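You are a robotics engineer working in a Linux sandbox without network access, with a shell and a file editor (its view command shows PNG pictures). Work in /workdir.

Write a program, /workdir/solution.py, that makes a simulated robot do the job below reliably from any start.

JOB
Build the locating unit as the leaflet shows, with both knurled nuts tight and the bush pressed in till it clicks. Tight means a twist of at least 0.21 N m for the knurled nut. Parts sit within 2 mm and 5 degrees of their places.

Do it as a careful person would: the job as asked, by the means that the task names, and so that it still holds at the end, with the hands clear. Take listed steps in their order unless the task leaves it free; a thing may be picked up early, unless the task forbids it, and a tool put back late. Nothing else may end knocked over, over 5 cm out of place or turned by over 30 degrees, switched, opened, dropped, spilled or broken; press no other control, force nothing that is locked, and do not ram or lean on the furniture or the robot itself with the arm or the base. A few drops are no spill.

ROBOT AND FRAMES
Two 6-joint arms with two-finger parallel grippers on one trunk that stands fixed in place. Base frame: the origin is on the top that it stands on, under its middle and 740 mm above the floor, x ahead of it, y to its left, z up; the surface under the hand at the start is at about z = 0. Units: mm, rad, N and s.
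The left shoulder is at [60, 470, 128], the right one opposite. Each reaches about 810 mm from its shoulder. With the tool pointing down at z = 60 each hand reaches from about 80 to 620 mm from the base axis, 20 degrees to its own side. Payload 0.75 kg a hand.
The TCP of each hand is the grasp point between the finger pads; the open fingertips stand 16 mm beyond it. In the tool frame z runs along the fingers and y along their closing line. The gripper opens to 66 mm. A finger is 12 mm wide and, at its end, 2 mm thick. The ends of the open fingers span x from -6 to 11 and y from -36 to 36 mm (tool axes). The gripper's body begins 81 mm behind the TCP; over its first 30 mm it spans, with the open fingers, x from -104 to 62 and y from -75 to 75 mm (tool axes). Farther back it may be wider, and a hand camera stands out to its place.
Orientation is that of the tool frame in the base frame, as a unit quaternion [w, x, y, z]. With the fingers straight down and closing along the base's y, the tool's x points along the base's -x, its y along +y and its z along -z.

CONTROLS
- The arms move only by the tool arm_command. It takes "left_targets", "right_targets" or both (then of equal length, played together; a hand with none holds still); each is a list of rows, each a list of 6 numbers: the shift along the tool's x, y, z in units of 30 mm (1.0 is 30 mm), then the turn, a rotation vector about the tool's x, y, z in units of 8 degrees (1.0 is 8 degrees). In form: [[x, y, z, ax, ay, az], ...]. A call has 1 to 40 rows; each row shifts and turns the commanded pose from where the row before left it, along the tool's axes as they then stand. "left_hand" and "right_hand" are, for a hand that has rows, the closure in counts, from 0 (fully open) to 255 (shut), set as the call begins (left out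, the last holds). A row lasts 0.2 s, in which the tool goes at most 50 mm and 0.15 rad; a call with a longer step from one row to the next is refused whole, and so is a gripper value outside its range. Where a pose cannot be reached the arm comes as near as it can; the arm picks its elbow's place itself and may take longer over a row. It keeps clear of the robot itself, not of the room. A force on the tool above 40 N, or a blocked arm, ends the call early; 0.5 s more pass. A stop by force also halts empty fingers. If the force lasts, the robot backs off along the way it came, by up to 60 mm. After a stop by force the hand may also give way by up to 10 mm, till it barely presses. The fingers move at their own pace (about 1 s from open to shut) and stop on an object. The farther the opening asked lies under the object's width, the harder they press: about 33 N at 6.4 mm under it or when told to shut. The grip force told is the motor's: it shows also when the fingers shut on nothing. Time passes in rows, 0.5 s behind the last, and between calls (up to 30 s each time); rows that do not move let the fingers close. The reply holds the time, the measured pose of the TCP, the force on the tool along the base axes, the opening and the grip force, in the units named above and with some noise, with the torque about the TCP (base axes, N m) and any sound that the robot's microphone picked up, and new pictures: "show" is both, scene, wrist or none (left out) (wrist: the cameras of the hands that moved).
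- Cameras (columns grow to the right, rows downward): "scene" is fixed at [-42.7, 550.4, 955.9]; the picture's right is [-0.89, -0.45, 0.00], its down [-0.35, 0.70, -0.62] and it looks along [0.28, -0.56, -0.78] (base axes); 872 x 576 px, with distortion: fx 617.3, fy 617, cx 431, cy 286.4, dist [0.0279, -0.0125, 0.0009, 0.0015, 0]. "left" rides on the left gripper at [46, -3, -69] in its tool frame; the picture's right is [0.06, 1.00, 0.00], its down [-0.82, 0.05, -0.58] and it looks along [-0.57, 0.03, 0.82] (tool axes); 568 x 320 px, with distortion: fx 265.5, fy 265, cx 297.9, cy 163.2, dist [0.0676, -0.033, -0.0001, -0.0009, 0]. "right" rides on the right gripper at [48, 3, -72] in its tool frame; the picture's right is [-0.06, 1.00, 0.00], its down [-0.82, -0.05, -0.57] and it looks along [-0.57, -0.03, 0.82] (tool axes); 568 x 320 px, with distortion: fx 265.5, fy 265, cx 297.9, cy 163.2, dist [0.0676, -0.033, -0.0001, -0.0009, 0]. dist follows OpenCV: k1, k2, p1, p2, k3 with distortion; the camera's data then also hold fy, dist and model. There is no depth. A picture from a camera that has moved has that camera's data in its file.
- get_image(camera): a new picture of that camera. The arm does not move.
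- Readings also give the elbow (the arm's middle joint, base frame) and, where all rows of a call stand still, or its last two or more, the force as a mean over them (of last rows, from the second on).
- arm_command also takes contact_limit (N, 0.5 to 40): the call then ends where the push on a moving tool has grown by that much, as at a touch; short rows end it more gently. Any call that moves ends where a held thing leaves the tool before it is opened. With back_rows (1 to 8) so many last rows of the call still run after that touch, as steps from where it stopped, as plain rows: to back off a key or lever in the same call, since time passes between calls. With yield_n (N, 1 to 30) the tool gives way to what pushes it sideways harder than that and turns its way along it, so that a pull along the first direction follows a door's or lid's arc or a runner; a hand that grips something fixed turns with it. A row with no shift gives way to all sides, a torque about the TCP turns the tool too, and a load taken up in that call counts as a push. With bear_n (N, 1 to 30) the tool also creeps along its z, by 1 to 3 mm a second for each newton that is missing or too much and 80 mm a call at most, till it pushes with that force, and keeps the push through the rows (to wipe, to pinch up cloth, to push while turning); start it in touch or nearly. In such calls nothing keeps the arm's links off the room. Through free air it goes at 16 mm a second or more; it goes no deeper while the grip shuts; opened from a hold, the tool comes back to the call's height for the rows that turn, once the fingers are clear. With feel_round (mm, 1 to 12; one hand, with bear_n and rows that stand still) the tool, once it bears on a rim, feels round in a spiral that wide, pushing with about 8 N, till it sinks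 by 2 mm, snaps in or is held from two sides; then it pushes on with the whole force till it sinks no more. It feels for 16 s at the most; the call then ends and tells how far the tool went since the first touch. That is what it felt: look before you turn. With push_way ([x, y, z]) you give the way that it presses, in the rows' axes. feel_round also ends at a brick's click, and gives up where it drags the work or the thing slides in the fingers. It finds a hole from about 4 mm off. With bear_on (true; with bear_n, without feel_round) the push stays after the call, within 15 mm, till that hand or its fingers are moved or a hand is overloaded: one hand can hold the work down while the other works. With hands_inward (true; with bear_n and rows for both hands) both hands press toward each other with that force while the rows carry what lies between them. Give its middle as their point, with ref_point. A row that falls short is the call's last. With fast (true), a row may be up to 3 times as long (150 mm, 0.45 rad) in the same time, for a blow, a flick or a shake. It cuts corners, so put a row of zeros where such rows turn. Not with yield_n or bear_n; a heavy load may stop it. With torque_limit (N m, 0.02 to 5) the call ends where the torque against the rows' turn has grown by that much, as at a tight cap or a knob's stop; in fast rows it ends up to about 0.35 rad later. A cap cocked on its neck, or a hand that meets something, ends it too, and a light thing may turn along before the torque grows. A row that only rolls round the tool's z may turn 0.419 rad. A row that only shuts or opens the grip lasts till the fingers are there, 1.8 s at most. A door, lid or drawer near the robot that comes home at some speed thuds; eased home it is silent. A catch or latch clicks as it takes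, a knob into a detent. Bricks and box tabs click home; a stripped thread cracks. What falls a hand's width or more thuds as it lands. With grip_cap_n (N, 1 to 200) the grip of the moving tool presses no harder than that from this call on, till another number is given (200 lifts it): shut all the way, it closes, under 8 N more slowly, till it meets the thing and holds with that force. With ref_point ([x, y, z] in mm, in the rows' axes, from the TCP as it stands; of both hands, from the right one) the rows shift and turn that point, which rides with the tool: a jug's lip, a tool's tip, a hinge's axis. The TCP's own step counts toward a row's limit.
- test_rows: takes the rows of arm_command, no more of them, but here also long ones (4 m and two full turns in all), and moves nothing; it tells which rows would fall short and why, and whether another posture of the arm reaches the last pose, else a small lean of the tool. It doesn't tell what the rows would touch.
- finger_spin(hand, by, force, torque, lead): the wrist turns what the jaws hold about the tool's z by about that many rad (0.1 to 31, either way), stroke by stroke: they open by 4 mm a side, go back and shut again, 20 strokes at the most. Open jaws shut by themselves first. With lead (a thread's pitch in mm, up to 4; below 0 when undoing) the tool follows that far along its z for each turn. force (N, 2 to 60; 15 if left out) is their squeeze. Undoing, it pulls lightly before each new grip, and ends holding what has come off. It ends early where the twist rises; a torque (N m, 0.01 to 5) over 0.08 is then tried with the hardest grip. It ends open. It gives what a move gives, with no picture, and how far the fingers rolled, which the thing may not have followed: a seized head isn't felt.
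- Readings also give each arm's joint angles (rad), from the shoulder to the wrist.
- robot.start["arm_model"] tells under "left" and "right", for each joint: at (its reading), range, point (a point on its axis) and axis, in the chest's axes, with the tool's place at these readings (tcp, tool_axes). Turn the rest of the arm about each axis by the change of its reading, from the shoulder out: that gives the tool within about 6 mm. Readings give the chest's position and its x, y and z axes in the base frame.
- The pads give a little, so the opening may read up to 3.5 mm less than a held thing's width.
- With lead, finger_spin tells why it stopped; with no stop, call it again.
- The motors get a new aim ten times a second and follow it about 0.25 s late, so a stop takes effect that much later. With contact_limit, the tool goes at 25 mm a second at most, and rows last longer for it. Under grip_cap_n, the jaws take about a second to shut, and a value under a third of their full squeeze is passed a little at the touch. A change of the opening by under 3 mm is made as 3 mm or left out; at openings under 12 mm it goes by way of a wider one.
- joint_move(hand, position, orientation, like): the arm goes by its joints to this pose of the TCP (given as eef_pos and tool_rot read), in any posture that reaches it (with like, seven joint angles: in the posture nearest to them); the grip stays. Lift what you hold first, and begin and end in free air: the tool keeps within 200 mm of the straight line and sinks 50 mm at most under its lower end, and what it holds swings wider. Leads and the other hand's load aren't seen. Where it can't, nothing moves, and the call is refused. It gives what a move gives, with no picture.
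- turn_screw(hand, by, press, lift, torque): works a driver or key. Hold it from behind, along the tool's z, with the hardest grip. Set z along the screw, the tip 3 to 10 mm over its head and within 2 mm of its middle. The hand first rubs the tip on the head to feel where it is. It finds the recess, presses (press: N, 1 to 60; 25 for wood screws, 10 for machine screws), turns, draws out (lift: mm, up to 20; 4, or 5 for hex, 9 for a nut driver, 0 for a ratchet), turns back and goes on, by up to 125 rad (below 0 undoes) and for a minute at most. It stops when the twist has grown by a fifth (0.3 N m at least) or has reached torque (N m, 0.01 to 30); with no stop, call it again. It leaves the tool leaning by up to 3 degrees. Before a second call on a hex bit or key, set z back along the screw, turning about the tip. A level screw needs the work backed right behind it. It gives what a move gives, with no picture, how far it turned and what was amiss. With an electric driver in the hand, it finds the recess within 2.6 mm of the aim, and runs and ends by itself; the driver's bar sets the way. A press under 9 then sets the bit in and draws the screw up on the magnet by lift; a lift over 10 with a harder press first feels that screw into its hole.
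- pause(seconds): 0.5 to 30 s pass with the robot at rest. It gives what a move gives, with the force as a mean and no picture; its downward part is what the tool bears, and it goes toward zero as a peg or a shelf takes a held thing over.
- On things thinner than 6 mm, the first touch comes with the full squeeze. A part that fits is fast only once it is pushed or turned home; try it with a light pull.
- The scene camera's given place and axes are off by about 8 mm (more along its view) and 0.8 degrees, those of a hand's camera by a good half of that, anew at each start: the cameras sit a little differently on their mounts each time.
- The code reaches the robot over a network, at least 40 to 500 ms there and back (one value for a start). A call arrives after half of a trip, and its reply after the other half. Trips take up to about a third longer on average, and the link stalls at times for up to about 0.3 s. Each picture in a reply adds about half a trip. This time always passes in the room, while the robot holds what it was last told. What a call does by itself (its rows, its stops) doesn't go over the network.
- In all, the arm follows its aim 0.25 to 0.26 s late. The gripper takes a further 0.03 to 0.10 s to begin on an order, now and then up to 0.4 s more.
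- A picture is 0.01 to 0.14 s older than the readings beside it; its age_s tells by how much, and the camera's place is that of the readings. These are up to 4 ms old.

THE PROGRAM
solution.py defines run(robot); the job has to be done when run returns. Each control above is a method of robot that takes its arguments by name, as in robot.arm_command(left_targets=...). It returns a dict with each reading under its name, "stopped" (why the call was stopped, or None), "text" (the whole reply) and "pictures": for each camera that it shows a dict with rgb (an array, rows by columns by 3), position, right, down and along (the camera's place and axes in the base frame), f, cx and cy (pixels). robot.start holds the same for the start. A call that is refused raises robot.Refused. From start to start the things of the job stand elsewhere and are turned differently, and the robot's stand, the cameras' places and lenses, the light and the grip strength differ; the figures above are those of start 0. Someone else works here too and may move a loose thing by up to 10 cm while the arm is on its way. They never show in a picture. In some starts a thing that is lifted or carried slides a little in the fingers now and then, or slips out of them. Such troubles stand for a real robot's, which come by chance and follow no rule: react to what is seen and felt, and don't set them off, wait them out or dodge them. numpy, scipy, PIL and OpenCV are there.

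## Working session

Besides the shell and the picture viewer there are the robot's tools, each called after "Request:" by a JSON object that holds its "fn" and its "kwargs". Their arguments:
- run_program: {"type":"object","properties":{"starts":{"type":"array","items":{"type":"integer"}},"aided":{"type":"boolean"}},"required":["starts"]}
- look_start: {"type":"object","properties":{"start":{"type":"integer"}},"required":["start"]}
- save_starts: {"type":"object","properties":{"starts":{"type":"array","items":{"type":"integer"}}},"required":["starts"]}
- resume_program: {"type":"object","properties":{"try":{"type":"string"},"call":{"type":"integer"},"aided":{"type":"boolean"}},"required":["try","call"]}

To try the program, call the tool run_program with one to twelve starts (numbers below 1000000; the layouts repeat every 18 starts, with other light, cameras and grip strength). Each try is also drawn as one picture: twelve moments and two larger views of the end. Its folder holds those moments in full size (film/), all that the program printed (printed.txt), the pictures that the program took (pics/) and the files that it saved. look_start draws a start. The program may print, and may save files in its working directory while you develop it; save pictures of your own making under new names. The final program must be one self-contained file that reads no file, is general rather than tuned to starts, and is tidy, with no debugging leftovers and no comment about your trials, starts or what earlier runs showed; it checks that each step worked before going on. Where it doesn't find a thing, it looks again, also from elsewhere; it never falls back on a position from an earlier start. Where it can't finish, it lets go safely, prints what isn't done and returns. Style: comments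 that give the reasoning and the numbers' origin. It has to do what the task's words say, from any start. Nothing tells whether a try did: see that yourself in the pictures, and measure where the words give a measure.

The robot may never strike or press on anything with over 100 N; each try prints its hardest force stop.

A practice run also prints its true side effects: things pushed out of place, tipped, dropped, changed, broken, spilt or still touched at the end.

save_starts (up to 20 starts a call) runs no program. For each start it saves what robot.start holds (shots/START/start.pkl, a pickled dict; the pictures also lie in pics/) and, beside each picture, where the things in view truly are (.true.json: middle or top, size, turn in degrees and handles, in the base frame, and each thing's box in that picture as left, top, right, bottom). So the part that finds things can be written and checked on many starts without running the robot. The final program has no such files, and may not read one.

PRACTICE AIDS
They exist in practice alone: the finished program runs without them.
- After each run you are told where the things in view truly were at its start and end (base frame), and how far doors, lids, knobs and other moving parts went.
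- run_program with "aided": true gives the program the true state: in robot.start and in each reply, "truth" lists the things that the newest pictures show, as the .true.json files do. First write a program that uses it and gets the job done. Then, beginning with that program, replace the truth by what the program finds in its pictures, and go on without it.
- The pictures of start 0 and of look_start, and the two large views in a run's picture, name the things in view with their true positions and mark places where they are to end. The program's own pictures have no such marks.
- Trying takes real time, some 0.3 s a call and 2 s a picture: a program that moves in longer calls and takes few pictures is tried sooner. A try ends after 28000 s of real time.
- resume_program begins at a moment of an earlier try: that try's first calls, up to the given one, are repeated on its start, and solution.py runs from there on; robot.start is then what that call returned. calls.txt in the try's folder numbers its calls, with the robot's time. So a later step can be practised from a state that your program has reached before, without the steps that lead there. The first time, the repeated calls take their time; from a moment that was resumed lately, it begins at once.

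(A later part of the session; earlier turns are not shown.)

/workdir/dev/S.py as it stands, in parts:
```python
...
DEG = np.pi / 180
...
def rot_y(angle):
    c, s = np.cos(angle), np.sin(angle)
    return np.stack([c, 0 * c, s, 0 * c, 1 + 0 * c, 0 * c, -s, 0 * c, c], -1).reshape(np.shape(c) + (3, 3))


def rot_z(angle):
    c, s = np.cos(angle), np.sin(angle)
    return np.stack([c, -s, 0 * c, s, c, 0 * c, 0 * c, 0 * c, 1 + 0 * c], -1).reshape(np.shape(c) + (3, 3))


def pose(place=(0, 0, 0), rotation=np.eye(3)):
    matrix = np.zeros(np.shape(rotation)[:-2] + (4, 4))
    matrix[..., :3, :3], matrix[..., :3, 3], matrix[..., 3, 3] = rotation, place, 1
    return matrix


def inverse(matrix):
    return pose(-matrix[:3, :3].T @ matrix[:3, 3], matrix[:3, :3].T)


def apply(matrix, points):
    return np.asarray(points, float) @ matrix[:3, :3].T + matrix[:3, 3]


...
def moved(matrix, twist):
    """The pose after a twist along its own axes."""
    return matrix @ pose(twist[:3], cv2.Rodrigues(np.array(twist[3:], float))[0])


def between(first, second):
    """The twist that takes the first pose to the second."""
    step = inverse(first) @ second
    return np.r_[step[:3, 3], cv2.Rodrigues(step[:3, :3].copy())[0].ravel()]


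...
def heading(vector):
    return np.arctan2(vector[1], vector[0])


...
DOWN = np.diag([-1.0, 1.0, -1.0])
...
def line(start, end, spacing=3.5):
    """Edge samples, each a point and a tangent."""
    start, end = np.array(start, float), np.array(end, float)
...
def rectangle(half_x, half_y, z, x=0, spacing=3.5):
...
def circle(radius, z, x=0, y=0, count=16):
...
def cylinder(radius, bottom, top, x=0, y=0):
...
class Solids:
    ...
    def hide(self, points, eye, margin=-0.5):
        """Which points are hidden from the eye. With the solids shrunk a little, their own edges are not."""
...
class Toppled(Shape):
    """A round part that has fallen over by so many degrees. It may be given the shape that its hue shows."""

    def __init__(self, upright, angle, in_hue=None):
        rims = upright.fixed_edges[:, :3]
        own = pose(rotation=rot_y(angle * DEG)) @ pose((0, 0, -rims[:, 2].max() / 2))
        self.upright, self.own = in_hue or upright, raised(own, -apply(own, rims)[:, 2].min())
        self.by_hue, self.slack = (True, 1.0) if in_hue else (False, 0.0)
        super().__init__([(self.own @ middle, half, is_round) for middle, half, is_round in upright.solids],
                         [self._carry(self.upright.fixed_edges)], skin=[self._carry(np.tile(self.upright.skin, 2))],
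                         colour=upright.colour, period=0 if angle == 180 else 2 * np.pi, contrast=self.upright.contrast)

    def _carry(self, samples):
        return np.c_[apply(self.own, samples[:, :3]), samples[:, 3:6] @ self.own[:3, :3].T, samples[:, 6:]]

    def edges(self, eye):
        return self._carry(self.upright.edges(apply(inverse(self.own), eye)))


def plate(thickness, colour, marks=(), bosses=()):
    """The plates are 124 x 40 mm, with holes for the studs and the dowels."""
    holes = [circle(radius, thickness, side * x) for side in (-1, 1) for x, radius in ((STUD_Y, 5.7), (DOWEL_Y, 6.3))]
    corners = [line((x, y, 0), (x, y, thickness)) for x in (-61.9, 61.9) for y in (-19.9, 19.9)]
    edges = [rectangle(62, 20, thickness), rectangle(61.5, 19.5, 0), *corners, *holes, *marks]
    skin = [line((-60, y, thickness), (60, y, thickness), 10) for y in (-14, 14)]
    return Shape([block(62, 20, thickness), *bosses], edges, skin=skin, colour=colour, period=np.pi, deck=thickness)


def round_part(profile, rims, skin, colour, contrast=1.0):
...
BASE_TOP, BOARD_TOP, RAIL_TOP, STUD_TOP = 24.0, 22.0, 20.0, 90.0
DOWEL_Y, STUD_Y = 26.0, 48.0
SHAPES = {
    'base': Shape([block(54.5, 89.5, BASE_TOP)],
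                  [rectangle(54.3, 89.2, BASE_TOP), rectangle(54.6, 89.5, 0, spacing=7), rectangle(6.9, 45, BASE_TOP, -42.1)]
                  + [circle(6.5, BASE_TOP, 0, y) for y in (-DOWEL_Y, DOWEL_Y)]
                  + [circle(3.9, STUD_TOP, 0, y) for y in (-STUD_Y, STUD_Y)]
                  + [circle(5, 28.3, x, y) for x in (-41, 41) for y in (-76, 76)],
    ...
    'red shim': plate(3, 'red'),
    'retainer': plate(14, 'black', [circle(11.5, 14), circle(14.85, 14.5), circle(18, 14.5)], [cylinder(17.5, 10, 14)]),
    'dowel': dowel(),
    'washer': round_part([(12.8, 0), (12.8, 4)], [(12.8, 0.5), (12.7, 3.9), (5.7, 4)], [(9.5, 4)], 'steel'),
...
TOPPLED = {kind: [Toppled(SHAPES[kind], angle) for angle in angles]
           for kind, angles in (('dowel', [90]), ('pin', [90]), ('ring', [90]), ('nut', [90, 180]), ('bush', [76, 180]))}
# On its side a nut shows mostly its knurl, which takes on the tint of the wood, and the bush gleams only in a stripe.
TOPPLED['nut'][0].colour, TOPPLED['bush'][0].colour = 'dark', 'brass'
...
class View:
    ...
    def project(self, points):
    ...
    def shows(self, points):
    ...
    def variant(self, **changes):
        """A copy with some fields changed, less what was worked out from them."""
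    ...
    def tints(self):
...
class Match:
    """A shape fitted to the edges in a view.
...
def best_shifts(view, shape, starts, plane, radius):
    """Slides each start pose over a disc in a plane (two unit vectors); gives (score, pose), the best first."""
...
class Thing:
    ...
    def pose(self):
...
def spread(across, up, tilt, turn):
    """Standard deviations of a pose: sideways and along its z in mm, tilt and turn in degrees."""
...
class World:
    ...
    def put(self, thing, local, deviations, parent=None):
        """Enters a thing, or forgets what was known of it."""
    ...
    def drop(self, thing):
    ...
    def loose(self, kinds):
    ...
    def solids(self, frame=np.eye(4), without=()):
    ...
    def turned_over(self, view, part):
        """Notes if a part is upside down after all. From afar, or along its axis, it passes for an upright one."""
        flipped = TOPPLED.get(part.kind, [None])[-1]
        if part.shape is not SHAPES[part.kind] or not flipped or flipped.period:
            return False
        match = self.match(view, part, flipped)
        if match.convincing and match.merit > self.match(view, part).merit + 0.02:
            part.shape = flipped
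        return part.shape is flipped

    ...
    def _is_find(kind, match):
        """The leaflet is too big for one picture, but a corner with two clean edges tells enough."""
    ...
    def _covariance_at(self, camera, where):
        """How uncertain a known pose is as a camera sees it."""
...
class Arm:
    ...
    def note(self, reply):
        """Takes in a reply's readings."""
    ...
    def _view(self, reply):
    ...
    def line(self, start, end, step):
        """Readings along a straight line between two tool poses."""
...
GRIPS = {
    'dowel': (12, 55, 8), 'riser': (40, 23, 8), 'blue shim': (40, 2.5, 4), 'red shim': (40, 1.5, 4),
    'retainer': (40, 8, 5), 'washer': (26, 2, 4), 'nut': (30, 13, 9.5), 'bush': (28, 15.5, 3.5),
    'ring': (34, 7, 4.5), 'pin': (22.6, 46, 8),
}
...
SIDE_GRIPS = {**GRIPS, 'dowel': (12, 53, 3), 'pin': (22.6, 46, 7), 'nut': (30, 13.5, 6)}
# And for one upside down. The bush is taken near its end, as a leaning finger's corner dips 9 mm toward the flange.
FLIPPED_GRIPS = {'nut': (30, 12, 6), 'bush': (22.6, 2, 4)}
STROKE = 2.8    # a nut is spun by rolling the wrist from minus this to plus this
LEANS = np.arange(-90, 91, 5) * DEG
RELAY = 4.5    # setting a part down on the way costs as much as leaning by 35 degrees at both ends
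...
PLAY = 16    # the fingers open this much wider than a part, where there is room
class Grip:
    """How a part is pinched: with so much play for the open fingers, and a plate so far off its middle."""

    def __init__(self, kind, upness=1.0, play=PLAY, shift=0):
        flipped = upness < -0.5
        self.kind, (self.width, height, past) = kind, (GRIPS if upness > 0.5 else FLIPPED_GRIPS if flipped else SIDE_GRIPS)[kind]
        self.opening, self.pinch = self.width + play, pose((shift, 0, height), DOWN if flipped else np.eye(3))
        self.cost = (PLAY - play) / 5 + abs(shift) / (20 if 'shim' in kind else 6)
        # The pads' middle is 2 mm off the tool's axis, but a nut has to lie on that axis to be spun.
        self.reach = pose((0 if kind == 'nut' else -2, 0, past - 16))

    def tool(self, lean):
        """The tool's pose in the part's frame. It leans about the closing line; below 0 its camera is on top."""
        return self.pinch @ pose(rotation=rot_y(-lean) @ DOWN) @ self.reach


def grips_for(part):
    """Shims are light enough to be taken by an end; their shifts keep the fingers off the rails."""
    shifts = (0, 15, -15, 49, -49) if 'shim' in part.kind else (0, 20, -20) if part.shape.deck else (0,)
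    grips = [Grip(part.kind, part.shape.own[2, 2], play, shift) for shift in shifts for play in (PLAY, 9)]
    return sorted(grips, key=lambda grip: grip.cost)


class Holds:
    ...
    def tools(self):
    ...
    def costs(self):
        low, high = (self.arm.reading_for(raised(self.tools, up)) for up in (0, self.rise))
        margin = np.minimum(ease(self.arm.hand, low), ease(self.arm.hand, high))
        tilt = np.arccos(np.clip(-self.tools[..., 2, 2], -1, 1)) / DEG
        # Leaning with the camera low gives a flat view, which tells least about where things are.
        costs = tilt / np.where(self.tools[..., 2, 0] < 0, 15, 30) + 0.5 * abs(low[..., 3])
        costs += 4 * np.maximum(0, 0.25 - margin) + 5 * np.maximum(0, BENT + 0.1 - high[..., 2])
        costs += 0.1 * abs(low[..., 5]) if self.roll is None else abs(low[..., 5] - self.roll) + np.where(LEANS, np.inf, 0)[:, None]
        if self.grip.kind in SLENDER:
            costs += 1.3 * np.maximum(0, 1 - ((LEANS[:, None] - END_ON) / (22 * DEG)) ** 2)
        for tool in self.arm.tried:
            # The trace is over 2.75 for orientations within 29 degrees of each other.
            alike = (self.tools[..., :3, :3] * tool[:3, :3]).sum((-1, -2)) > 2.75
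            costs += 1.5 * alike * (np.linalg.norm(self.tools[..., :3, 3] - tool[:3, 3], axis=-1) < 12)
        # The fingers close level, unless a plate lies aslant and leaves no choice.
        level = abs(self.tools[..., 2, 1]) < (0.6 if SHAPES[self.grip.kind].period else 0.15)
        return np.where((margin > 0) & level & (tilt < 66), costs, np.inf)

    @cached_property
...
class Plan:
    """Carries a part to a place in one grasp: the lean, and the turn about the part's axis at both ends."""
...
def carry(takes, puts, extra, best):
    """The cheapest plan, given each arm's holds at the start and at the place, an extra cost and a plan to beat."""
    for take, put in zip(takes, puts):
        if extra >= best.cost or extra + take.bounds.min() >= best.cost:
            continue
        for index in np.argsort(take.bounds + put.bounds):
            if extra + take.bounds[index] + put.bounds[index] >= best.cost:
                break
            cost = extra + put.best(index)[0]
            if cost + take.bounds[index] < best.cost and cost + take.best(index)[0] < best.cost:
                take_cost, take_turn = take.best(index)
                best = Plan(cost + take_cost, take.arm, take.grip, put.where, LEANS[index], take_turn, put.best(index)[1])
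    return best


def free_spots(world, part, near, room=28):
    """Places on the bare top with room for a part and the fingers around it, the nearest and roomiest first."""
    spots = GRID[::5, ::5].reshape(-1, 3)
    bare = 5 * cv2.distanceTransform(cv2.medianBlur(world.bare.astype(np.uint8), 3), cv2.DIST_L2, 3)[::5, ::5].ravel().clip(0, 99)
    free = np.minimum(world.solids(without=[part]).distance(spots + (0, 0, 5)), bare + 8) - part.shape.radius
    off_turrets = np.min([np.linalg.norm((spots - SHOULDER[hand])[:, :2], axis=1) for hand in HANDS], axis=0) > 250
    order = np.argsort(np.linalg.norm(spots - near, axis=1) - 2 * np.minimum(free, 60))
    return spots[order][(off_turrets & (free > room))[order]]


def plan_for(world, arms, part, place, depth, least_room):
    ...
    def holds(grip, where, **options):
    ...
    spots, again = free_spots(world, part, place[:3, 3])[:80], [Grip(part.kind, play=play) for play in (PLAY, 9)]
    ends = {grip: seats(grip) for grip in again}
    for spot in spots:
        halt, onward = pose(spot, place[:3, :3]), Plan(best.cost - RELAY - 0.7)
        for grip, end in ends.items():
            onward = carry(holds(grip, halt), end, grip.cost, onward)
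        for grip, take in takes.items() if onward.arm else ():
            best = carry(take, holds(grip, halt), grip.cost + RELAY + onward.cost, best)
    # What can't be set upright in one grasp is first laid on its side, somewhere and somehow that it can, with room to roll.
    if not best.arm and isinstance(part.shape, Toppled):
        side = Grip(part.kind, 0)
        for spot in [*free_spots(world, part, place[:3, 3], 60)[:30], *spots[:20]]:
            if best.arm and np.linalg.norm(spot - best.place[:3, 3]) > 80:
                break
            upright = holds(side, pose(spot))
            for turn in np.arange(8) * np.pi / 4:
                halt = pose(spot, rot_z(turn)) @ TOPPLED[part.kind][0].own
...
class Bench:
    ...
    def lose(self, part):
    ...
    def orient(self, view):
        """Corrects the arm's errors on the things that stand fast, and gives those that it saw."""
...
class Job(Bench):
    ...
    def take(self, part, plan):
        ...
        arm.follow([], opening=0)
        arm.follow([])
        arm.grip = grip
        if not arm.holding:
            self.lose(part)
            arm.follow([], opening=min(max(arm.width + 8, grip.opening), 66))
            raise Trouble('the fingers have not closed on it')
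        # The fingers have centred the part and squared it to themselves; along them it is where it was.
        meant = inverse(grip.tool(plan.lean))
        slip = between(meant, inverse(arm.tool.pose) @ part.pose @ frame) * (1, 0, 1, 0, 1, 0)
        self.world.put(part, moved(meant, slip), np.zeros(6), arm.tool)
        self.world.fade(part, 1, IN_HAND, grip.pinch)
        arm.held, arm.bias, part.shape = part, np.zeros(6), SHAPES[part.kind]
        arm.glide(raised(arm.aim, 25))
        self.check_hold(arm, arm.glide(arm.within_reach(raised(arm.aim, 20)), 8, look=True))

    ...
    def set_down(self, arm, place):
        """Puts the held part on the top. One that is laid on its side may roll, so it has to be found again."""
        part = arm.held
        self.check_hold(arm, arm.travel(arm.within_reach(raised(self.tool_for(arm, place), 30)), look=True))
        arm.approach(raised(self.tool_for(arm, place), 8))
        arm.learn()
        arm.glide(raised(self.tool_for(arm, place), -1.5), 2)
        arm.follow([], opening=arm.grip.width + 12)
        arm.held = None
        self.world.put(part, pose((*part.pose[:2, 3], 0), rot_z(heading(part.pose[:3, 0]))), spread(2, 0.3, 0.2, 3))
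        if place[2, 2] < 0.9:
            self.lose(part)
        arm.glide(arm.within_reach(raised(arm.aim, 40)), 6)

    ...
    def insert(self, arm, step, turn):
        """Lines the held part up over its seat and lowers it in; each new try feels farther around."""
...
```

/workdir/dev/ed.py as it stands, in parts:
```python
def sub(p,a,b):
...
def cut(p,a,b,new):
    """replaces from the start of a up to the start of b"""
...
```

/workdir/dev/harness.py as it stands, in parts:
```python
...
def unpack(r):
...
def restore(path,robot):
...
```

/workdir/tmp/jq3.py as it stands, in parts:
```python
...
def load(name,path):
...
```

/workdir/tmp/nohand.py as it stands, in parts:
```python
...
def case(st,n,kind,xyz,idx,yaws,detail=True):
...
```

View /workdir/tmp/a.png

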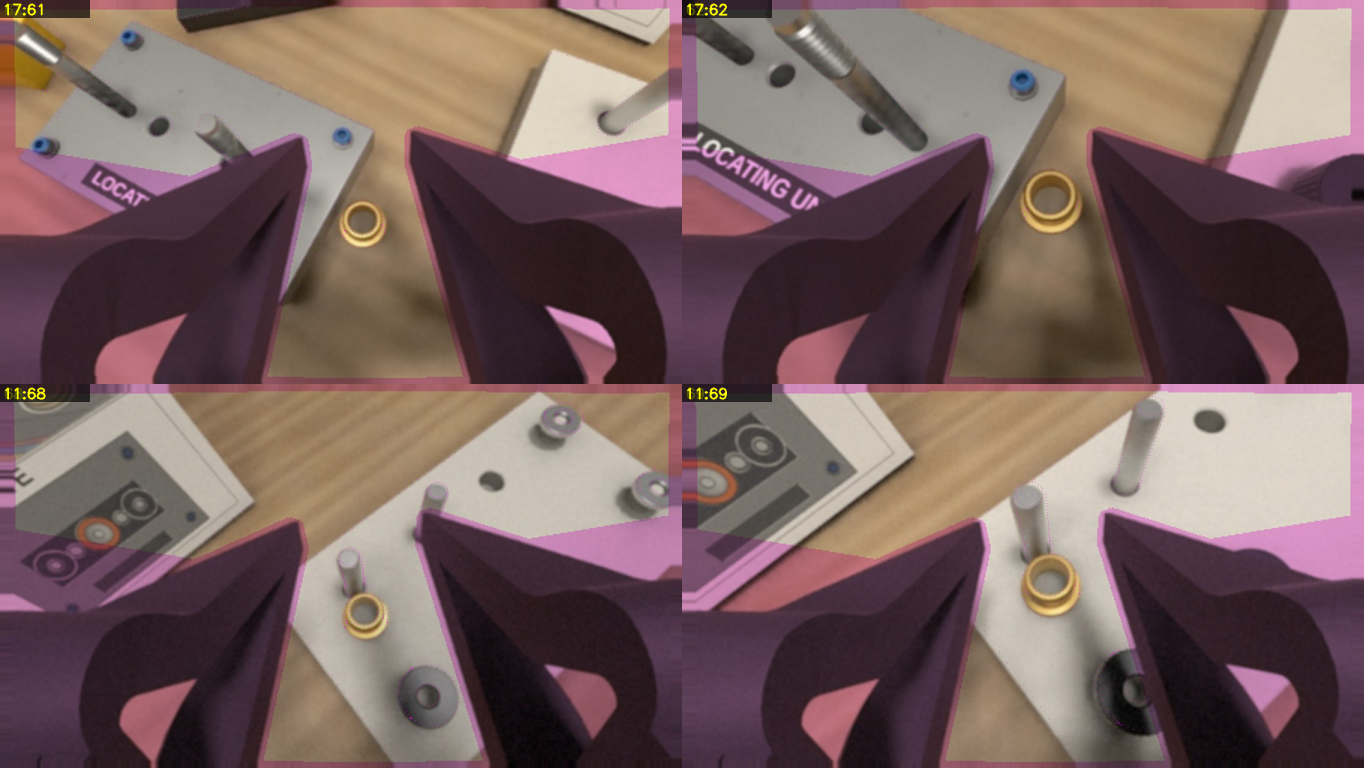

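```bash
cd /workdir; export OMP_NUM_THREADS=1 OPENBLAS_NUM_THREADS=1; export PYTHONPATH=$PYTHONPATH:/workdir/dev; cp -r src tmp/src_026; sed -n 1,58p src/a_geometry.py
python - <<'E'
from ed import *
# ---- shapes
sub('b','''    """A round part that has fallen over by so many degrees. It may be given the shape that its hue shows."""

    def __init__(self, upright, angle, in_hue=None):
        rims = upright.fixed_edges[:, :3]
        own = pose(rotation=rot_y(angle * DEG)) @ pose((0, 0, -rims[:, 2].max() / 2))
''','''    """A part that has fallen over by so many degrees about its y, or its x. It may be given the shape that its hue shows."""

    def __init__(self, upright, angle, in_hue=None, about_x=False):
        rims, swap = upright.fixed_edges[:, :3], rot_z(np.pi / 2 * about_x)
        own = pose(rotation=rot_y(angle * DEG) @ swap) @ pose((0, 0, -rims[:, 2].max() / 2))
''')
sub('b',"period=0 if angle == 180 else 2 * np.pi, contrast=self.upright.contrast)","contrast=self.upright.contrast,\n                         period=upright.period if angle == 180 else 2 * np.pi)")
sub('b','''def plate(thickness, colour, marks=(), bosses=()):
    """The plates are 124 x 40 mm, with holes for the studs and the dowels."""
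    holes = [circle(radius, thickness, side * x) for side in (-1, 1) for x, radius in ((STUD_Y, 5.7), (DOWEL_Y, 6.3))]
    corners = [line((x, y, 0), (x, y, thickness)) for x in (-61.9, 61.9) for y in (-19.9, 19.9)]
    edges = [rectangle(62, 20, thickness), rectangle(61.5, 19.5, 0), *corners, *holes, *marks]
    skin = [line((-60, y, thickness), (60, y, thickness), 10) for y in (-14, 14)]
    return''','''def holes(z):
    return [circle(radius, z, side * x) for side in (-1, 1) for x, radius in ((STUD_Y, 5.7), (DOWEL_Y, 6.3))]


def plate(thickness, colour, marks=(), bosses=(), skin=None):
    """The plates are 124 x 40 mm, with holes for the studs and the dowels."""
    corners = [line((x, y, 0), (x, y, thickness)) for x in (-61.9, 61.9) for y in (-19.9, 19.9)]
    edges = [rectangle(62, 20, thickness), rectangle(61.5, 19.5, 0), *corners, *holes(thickness), *marks]
    skin = skin or [line((-60, y, thickness), (60, y, thickness), 10) for y in (-14, 14)]
    return''')
sub('b',"""    'retainer': plate(14, 'black', [circle(11.5, 14), circle(14.85, 14.5), circle(18, 14.5)], [cylinder(17.5, 10, 14)]),
""","""    'retainer': plate(14, 'black', WHITE_RING, [cylinder(17.5, 10, 14)]),
""")
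sub('b',"""DOWEL_Y, STUD_Y = 26.0, 48.0
""","""DOWEL_Y, STUD_Y = 26.0, 48.0
WHITE_RING = [circle(11.5, 14), circle(14.85, 14.5), circle(18, 14.5)]    # with the bore, on top of the retainer
""")
sub('b',"""# On its side a nut shows""","""# A plate may stand on its end, the riser lie on its side, and the retainer upside down, black where its ring would be.
FALLEN_RISER = plate(30, 'yellow', holes(0), skin=[rectangle(62, 20, z, spacing=15) for z in (6, 24)])
FALLEN_RETAINER = plate(14, 'black', [*WHITE_RING, *holes(0), circle(11.5, 0)], skin=[circle(16.4, 0)])
TOPPLED['riser'] = [Toppled(FALLEN_RISER, 90), Toppled(FALLEN_RISER, 90, about_x=True)]
TOPPLED['retainer'] = [Toppled(FALLEN_RETAINER, angle) for angle in (90, 180)]
# On its side a nut shows""")
# ---- world
sub('d',"if part.shape is not SHAPES[part.kind] or not flipped or flipped.period:","if part.shape is not SHAPES[part.kind] or not flipped or flipped.own[2, 2] > -0.5:")
# ---- plan
sub('f',"""FLIPPED_GRIPS = {'nut': (30, 12, 6), 'bush': (22.6, 2, 4)}""","""FLIPPED_GRIPS = {'nut': (30, 12, 6), 'bush': (22.6, 3, 4), 'retainer': (40, 5, 4)}""")
sub('f',"LEANS = np.arange(-90, 91, 5) * DEG","LEANS = np.arange(-125, 126, 5) * DEG")
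sub('f','''    """How a part is pinched: with so much play for the open fingers, and a plate so far off its middle."""

    def __init__(self, kind, upness=1.0, play=PLAY, shift=0):
        flipped = upness < -0.5
        self.kind, (self.width, height, past) = kind, (GRIPS if upness > 0.5 else FLIPPED_GRIPS if flipped else SIDE_GRIPS)[kind]
        self.opening, self.pinch = self.width + play, pose((shift, 0, height), DOWN if flipped else np.eye(3))
        self.cost = (PLAY - play) / 5 + abs(shift) / (20 if 'shim' in kind else 6)
''','''    """How a part is pinched: with so much play for the open fingers, and a plate so far off its middle.

    up is the way up in the part's own frame, as it lies. A half turn of the hand matters only for the riser on its side.
    """

    def __init__(self, kind, up=(0, 0, 1), play=PLAY, shift=0, half_turn=False):
        flipped = up[2] < -0.5
        self.kind, (self.width, height, past) = kind, (GRIPS if up[2] > 0.5 else FLIPPED_GRIPS if flipped else SIDE_GRIPS)[kind]
        self.pinch = pose((shift, 0, height), DOWN if flipped else np.eye(3))
        if abs(up[1]) > 0.5:
            # On its side the riser is taken by its two faces, 7 mm under its upper edge.
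            self.width, self.pinch = 30, pose((0, 13 * up[1], 15), rot_z(np.pi / 2 * up[1]) @ rot_y(np.pi / 2) @ rot_z(np.pi * (0.5 + half_turn)))
        self.opening, self.cost = self.width + play, (PLAY - play) / 5 + abs(shift) / (20 if 'shim' in kind else 6)
''')
sub('f','''    grips = [Grip(part.kind, part.shape.own[2, 2], play, shift) for shift in shifts for play in (PLAY, 9)]
''','''    up = part.shape.own[2, :3]
    grips = [Grip(part.kind, up, *way) for way in itertools.product((PLAY, 9), shifts, (False, True) if abs(up[1]) > 0.5 else (False,))]
''')
sub('f','''        # The fingers close level, unless a plate lies aslant and leaves no choice.
        level = abs(self.tools[..., 2, 1]) < (0.6 if SHAPES[self.grip.kind].period else 0.15)
        return np.where((margin > 0) & level & (tilt < 66), costs, np.inf)
''','''        # The fingers close level, unless the way that a dropped part lies leaves no choice.
        slope = abs(self.tools[..., 2, 1])
        return np.where((margin > 0) & (slope < 0.6) & (tilt < 66), costs + 15 * np.maximum(0, slope - 0.1), np.inf)
''')
sub('f',"bare + 8) - part.shape.radius","bare + 8) - max(part.shape.radius, SHAPES[part.kind].radius)")
cut('f',"    # What can't be set upright in one grasp","    return best\n\n" if False else "PLACEHOLDER","") if False else None
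s=open('/workdir/src/f_plan.py').read()
i=s.index("    # What can't be set upright in one grasp")
s=s[:i]+'''    if best.arm or not isinstance(part.shape, Toppled):
        return best
    # What can't be set upright in one grasp is first turned halfway, with room to roll or fall, where and so that it can.
    # Where the hand has no room to lean that far, the part is only moved there.
    halfway = Toppled(SHAPES[part.kind], 90).own
    side = Grip(part.kind, halfway[2, :3])
    for way in (halfway, part.shape.own):
        for spot in [*free_spots(world, part, place[:3, 3], 60)[:30], *spots[:20]]:
            if best.arm and np.linalg.norm(spot - best.place[:3, 3]) > 80:
                break
            upright = holds(side, pose(spot))
            for halt in pose(spot, rot_z(np.arange(8) * np.pi / 4)):
                onward = carry(holds(side, halt @ halfway), upright, 0, Plan(best.cost - 0.7))
                for grip, take in takes.items() if onward.arm else ():
                    best = carry(take, holds(grip, halt @ way), grip.cost + onward.cost, best)
        if best.arm:
            break
    return best


'''
open('/workdir/src/f_plan.py','w').write(s)
# ---- job
sub('g','''        meant = inverse(grip.tool(plan.lean))
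        slip = between(meant, inverse(arm.tool.pose) @ part.pose @ frame) * (1, 0, 1, 0, 1, 0)
        self.world.put(part, moved(meant, slip), np.zeros(6), arm.tool)
''','''        meant = inverse(grip.tool(plan.lean)) @ grip.pinch
        slip = between(meant, inverse(arm.tool.pose) @ part.pose @ frame @ grip.pinch) * (1, 0, 1, 0, 1, 0)
        self.world.put(part, moved(meant, slip) @ inverse(grip.pinch), np.zeros(6), arm.tool)
''')
sub('g','''        """Puts the held part on the top. One that is laid on its side may roll, so it has to be found again."""''',
'''        """Puts the held part on the top. Unless it is upright, or a plate on its end, it may roll and has to be found again."""''')
sub('g','''        self.world.put(part, pose((*part.pose[:2, 3], 0), rot_z(heading(part.pose[:3, 0]))), spread(2, 0.3, 0.2, 3))
        if place[2, 2] < 0.9:
            self.lose(part)
''','''        on_end = part.shape.deck and abs(place[2, 0]) > 0.9
        middle, ahead = apply(part.pose, (0, 0, part.shape.deck / 2)), part.pose[:3, 2 if on_end else 0]
        self.world.put(part, pose((*middle[:2], 0), rot_z(heading(ahead))), spread(2, 0.3, 0.2, 3))
        if on_end:
            part.shape = TOPPLED[part.kind][0]
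        elif place[2, 2] < 0.9:
            self.lose(part)
''')
E
./build.sh dev; python - <<'E'
import S,numpy as np
np.set_printoptions(precision=2,suppress=True)
for k in('riser','retainer'):
    for sh in S.TOPPLED[k]:
        print(k,'own',sh.own[:3].tolist(),'r',sh.radius,'top',sh.fixed_edges[:,2].max(),sh.period)
sh=S.TOPPLED['riser'][1]
for ht in(0,1):
    g=S.Grip('riser',sh.own[2,:3],half_turn=ht); print(sh.own@g.tool(0))
E
```

```text
"""Builds the locating unit: dowels, riser, blue and red shim, retainer, washers, nuts, bush, ring, pin.

The arms' readings are off by several degrees while the fits have a few tenths of a millimetre of play, so
everything rests on the cameras. Each thing has a small model whose edges are fitted to the pictures, and one
Kalman filter holds the poses of all things together with the errors of the joints and of the camera mounts.
Before a part is put in, the part and its seat are measured in the same picture, where those errors cancel.

Units are mm, rad and N. A pose is a 4 x 4 matrix; a twist is a shift followed by a rotation vector.
"""
import copy
import itertools
from contextlib import suppress
from functools import cached_property

import cv2
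import numpy as np

DEG = np.pi / 180
HANDS = ('left', 'right')


# ---------------------------------------------------------------------------------------------- rigid motions

def rot_y(angle):
    c, s = np.cos(angle), np.sin(angle)
    return np.stack([c, 0 * c, s, 0 * c, 1 + 0 * c, 0 * c, -s, 0 * c, c], -1).reshape(np.shape(c) + (3, 3))


def rot_z(angle):
    c, s = np.cos(angle), np.sin(angle)
    return np.stack([c, -s, 0 * c, s, c, 0 * c, 0 * c, 0 * c, 1 + 0 * c], -1).reshape(np.shape(c) + (3, 3))


def pose(place=(0, 0, 0), rotation=np.eye(3)):
    matrix = np.zeros(np.shape(rotation)[:-2] + (4, 4))
    matrix[..., :3, :3], matrix[..., :3, 3], matrix[..., 3, 3] = rotation, place, 1
    return matrix


def inverse(matrix):
    return pose(-matrix[:3, :3].T @ matrix[:3, 3], matrix[:3, :3].T)


def apply(matrix, points):
    return np.asarray(points, float) @ matrix[:3, :3].T + matrix[:3, 3]


def raised(matrix, height):
    return pose((0, 0, height)) @ matrix


def moved(matrix, twist):
    """The pose after a twist along its own axes."""
    return matrix @ pose(twist[:3], cv2.Rodrigues(np.array(twist[3:], float))[0])


def between(first, second):
    """The twist that takes the first pose to the second."""
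riser own [[6.123233995736766e-17, 0.0, 1.0, -15.0], [0.0, 1.0, 0.0, 0.0], [-1.0, 0.0, 6.123233995736766e-17, 62.0]] r 25.000000000000004 top 124.0 6.283185307179586
riser own [[3.749399456654644e-33, -6.123233995736766e-17, 1.0, -15.0], [1.0, 6.123233995736766e-17, 0.0, 0.0], [-6.123233995736766e-17, 1.0, 6.123233995736766e-17, 20.0]] r 63.788713735268246 top 40.00000000000001 6.283185307179586
retainer own [[6.123233995736766e-17, 0.0, 1.0, -7.25], [0.0, 1.0, 0.0, 0.0], [-1.0, 0.0, 6.123233995736766e-17, 62.0]] r 21.108351427811694 top 124.0 6.283185307179586
retainer own [[-1.0, 0.0, 1.2246467991473532e-16, -8.878689293818311e-16], [0.0, 1.0, 0.0, 0.0], [-1.2246467991473532e-16, 0.0, -1.0, 14.500000000000002]] r 65.02015072267982 top 14.500000000000009 3.141592653589793
[[ 0.  1.  0. -0.]
 [ 1. -0. -0. -2.]
 [-0.  0. -1. 41.]
 [ 0.  0.  0.  1.]]
[[-0. -1.  0. -0.]
 [-1.  0. -0.  2.]
 [ 0. -0. -1. 41.]
 [ 0.  0.  0.  1.]]
```

```bash
cd /workdir; export OMP_NUM_THREADS=1 OPENBLAS_NUM_THREADS=1; export PYTHONPATH=$PYTHONPATH:/workdir/dev
cat > tmp/nh2.py <<'E'
import sys; sys.path.insert(0,'/workdir/tmp'); from nohand import *
if sys.argv[1]=='a':
    case(6,271,'pin',(459,-2,0),0,[-56])
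    case(12,191,'ring',(365,-132,0),0,[-123,-33])
    case(14,64,'bush',(328,-67,0),1,[0])
    case(17,55,'bush',(347,-57,0),1,[0])
    case(11,62,'bush',(373,-180,22),1,[0])
    case(6,173,'bush',(219,32,0),1,[0])
else:
    case(13,103,'retainer',(529,128,0),1,[95])
    case(16,130,'retainer',(403,163,0),1,[-99])
    case(7,129,'riser',(245,74,0),1,[145])
    case(7,129,'riser',(300,200,0),0,[0,60])
    case(16,130,'retainer',(200,250,0),0,[0,90])
E
(python tmp/nh2.py a > tmp/o1.txt 2>&1 &) ; python tmp/nh2.py b 2>&1 | cut -c1-200; sleep 8; cut -c1-200 tmp/o1.txt
```

```text
13 retainer (529, 128, 0) 95 base [342. -54.] lr0 left lean 25 cost 15.2 to [485. 442.  62.] up 0.00 (3s)
16 retainer (403, 163, 0) -99 base [293.  97.] lr3 left lean 40 cost 11.9 to [355. 280.  62.] up 0.00 (3s)
7 riser (245, 74, 0) 145 base [343. -47.] lr3 left lean 30 cost 10.8 to [ 124. -129.   62.] up 0.00 (1s)
7 riser (300, 200, 0) 0 base [343. -47.] lr3 left lean 40 cost 5.3 to [343. -47.  24.] up 1.00 (0s)
7 riser (300, 200, 0) 60 base [343. -47.] lr3 left lean 40 cost 5.3 to [343. -47.  24.] up 1.00 (0s)
16 retainer (200, 250, 0) 0 base [293.  97.] lr3 left lean 30 cost 4.6 to [293.  97.  62.] up 1.00 (0s)
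16 retainer (200, 250, 0) 90 base [293.  97.] lr3 left lean -65 cost 5.4 to [293.  97.  62.] up 1.00 (0s)
6 pin (459, -2, 0) -56 base [337.  51.] lr3 right lean -65 cost 7.4 to [337.  51.  65.] up 1.00 (1s)
```

```bash
cd /workdir; export OMP_NUM_THREADS=1 OPENBLAS_NUM_THREADS=1; export PYTHONPATH=$PYTHONPATH:/workdir/dev; sleep 12; cut -c1-200 tmp/o1.txt
cat > dev/quick.py <<'E'
"""views of a harness run from a checkpoint on, without replaying: for n,job,arm,view,truth in views(run,start,a,b)"""
import glob; import harness as H, S, numpy as np
class R:
    Refused=type('Refused',(Exception,),{})
    def test_rows(s,**k): return dict(text='ok')
_L={}
def views(run,st,a,b,drop=None):
    d=f'/workdir/runs/{run}_start{st}'; ck=max(n for n in (int(p.split('/')[-1][:-4]) for p in glob.glob(d+'/ck/*.pkl')) if n<=a)
    job=H.restore(f'{d}/ck/{ck}.pkl',R())
    if drop:
        for t in job.world.loose([drop]): job.world.drop(t)
    for n,name,kw,r in H.load(d):
        if n<=ck or n>b or name=='test_rows' or not isinstance(r,dict): continue
        h='left' if 'left_targets' in kw or kw.get('hand')=='left' else 'right'; arm=job.arms[h=='right']; r=H.unpack(r); arm.note(r)
        if kw.get('show')=='wrist' and n>=a:
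            v=arm._view(r); job.orient(v); yield n,job,arm,v,r.get('truth')
E
cat > tmp/pinv.py <<'E'
import quick,S,numpy as np,cv2,pickle,sys
cases=[(8,248,300,(384,-158),112),(10,231,290,(303,-198),-178),(15,246,301,(249,29),-8),(6,275,330,(463,-2),-56),(11,270,282,(205,-64),114),(12,278,300,(462,-159),113),(9,210,219,(89,-95),20),(14,255,266,(205,-197),174),(17,260,268,(291,-151),-7)]
out=[];tiles=[]
for st,a,b,xy,yaw in cases:
    k=0
    for n,job,arm,v,T in quick.views('026',st,a,b,'pin'):
        c=S.apply(S.inverse(v.camera.pose),np.array([(*xy,11)]))
        if v.shows(c)[0] and np.linalg.norm(c)<430 and not job.world.solids(v.camera.pose).hide(c,np.zeros(3))[0] and k<7:
            k+=1; out.append(pickle.dumps((st,n,xy,yaw,job.world,v.variant())))
            u,w=v.project(c)[0]; s=55*265/np.linalg.norm(c)
            M=np.array([[60/s,0,60-u*60/s],[0,60/s,60-w*60/s]])
            hue=cv2.GaussianBlur(v.tints[...,0]-v.tints[...,1],(0,0),.7); hue=np.clip((hue-(v.wood[0]-v.wood[1])+.6)*300,0,255)
            t=np.vstack([cv2.warpAffine(v.image,M,(120,120)),cv2.warpAffine(np.dstack([hue]*3).astype(np.float32),M,(120,120))]).clip(0,255).astype(np.uint8)
            cv2.putText(t,f'{st}:{n} {np.linalg.norm(c):.0f}',(2,12),0,.4,(255,0,0),1); tiles.append(t)
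pickle.dump(out,open('/workdir/tmp/pins.pkl','wb')); print(len(out))
while len(tiles)%11: tiles.append(0*tiles[0])
cv2.imwrite('/workdir/tmp/a.png',np.vstack([np.hstack(tiles[i:i+11]) for i in range(0,len(tiles),11)])[:,:,::-1])
E
python tmp/pinv.py
```

```text
6 pin (459, -2, 0) -56 base [337.  51.] lr3 right lean -65 cost 7.4 to [337.  51.  65.] up 1.00 (1s)
12 ring (365, -132, 0) -123 base [345.  50.] lr3 right lean 85 cost 14.3 to [154. -40.  17.] up 0.00 (22s)
12 ring (365, -132, 0) -33 base [345.  50.] lr3 right lean -65 cost 10.8 to [345.  50.  80.] up 1.00 (5s)
14 bush (328, -67, 0) 0 base [246.  50.] lr3 left lean 50 cost 23.1 to [110. 118.  14.] up 0.00 (4s)
17 bush (347, -57, 0) 0 base [341.  50.] lr3 right lean 45 cost 14.7 to [210. 152.  14.] up 0.00 (6s)
11 bush (373, -180, 22) 0 base [291.  45.] lr3 right lean -45 cost 13.6 to [ 185. -124.   14.] up 0.00 (2s)
6 bush (219, 32, 0) 0 base [337.  51.] lr3 left lean -45 cost 15.8 to [185.  68.  14.] up 0.00 (3s)
54
```

View /workdir/tmp/a.png

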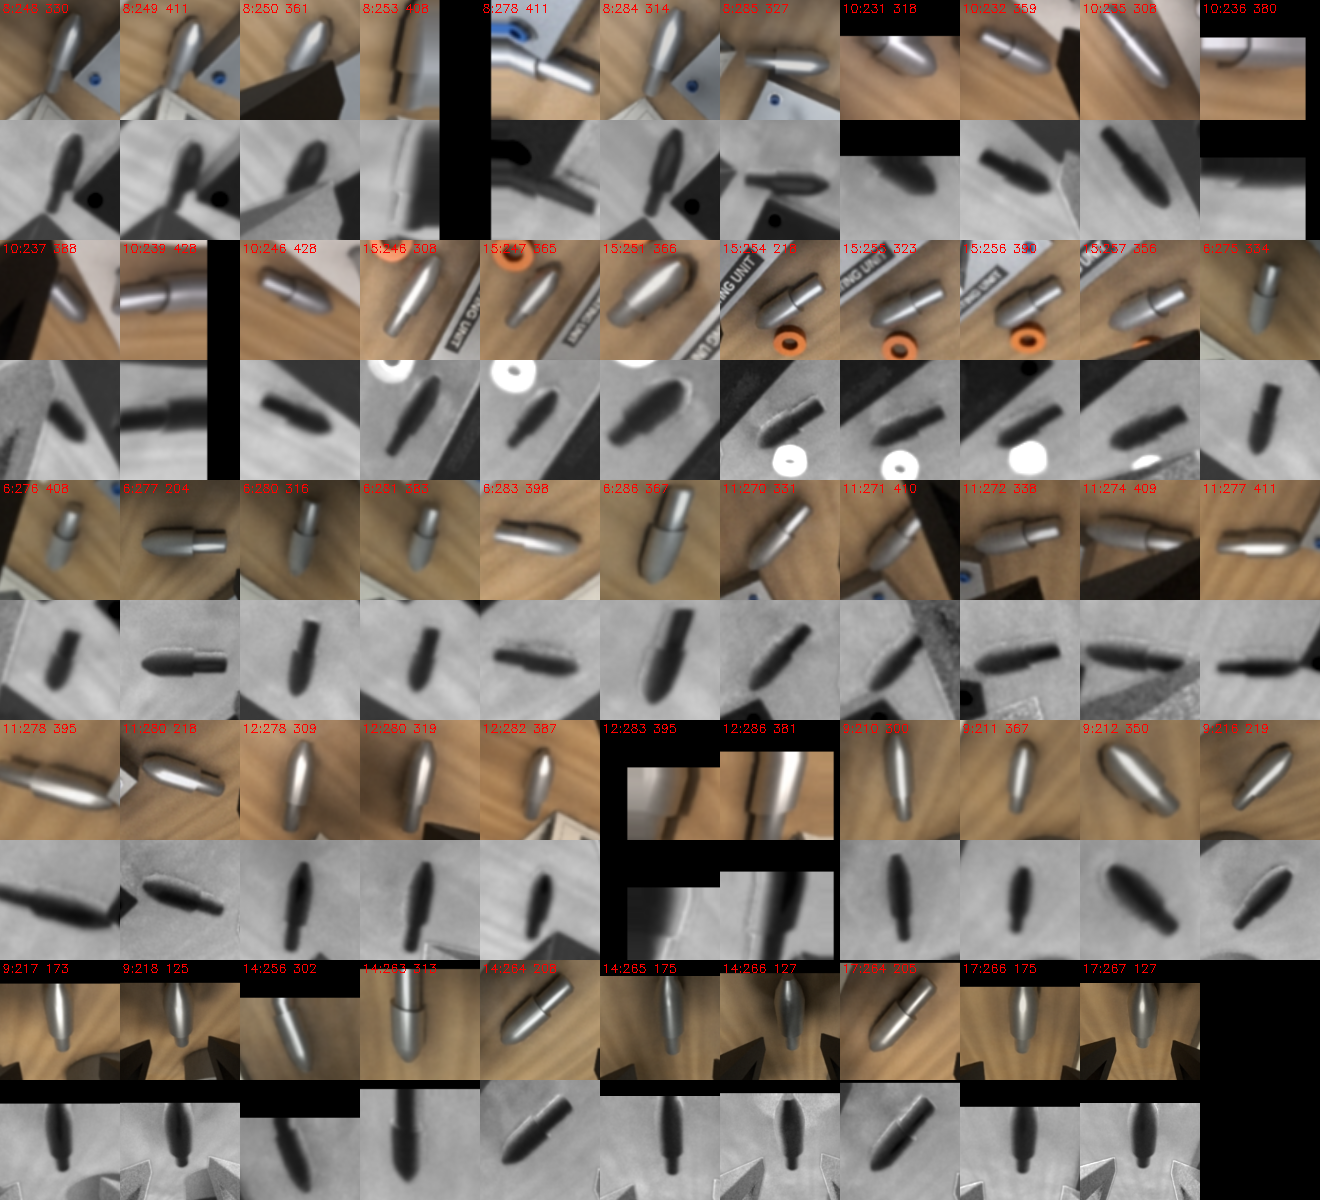

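```bash
cd /workdir; export OMP_NUM_THREADS=1 OPENBLAS_NUM_THREADS=1; export PYTHONPATH=$PYTHONPATH:/workdir/dev
cat > tmp/pinfit.py <<'E'
import S,numpy as np,pickle,sys
D=[pickle.loads(b) for b in pickle.load(open('/workdir/tmp/pins.pkl','rb'))]
def shape(k,slack,rim,contrast=1.0):
    sh=S.Toppled(S.SHAPES['pin'],90,S.round_part([(7.7*k,1),(7.7*k,27),(11.45*k,27),(11.45*k,54),(9*k,65),(4*k,73)],[(7.7*k,1),(4*k,73)]+[(11.45*k,27)]*rim,[(11.45,45),(10.2,61),(7.7,12)],'steel',contrast)); sh.slack=slack; return sh
def ev(sh):
    q=[]
    for st,n,xy,yaw,W,v in D:
        best=None
        for y in (yaw,yaw+180):
            start=S.inverse(v.camera.pose)@S.pose((*xy,0),S.rot_z(y*S.DEG)); cov=W._covariance_at(v.camera,v.camera.pose@start)+np.diag(S.RESTING**2)
            start=S.best_shifts(v,sh,[start],S.inverse(v.camera.pose)[:3,:2].T,16)[0][1]
            m=S.Match(v,sh,start,start,cov,W.solids(v.camera.pose),6)
            if best is None or m.merit>best.merit: best=m; other=m if best is None else None
        if best.seen>0.6: q.append((best.quality,best.rims,best.colour,W._is_find('pin',best)))
    q=np.array(q); return f'n {len(q)} q {np.percentile(q[:,0],[10,50]).round(2)} rims {np.percentile(q[:,1],[10,50]).round(2)} col {np.percentile(q[:,2],[10,50]).round(2)} finds {q[:,3].mean():.2f}'
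if sys.argv[1]=='a':
    print('plain',ev(S.TOPPLED['pin'][0]))
    for k in(.75,.82,.89): print(k,1.0,ev(shape(k,1.0,0)),flush=True)
else:
    for k in(.75,.82,.89): print(k,1.6,ev(shape(k,1.6,0)),flush=True)
    print(.82,1.6,'c.7',ev(shape(.82,1.6,0,.7)))
E
(python tmp/pinfit.py a > tmp/o1.txt 2>&1 &) ; python tmp/pinfit.py b; sleep 2; cat tmp/o1.txt
```

```text
0.75 1.6 n 45 q [0.   0.08] rims [0.   0.14] col [0.9 1. ] finds 0.00
0.82 1.6 n 44 q [0.  0.1] rims [0.   0.15] col [0.92 1.  ] finds 0.00
0.89 1.6 n 43 q [0.   0.09] rims [0.   0.14] col [0.93 1.  ] finds 0.00
0.82 1.6 c.7 n 45 q [0.01 0.1 ] rims [0.   0.21] col [0.93 1.  ] finds 0.00
plain n 47 q [0.15 0.21] rims [0.21 0.35] col [0.91 1.  ] finds 0.00
0.75 1.0 n 45 q [0.   0.09] rims [0.   0.16] col [0.9 1. ] finds 0.00
0.82 1.0 n 44 q [0.  0.1] rims [0.   0.15] col [0.92 1.  ] finds 0.00
```

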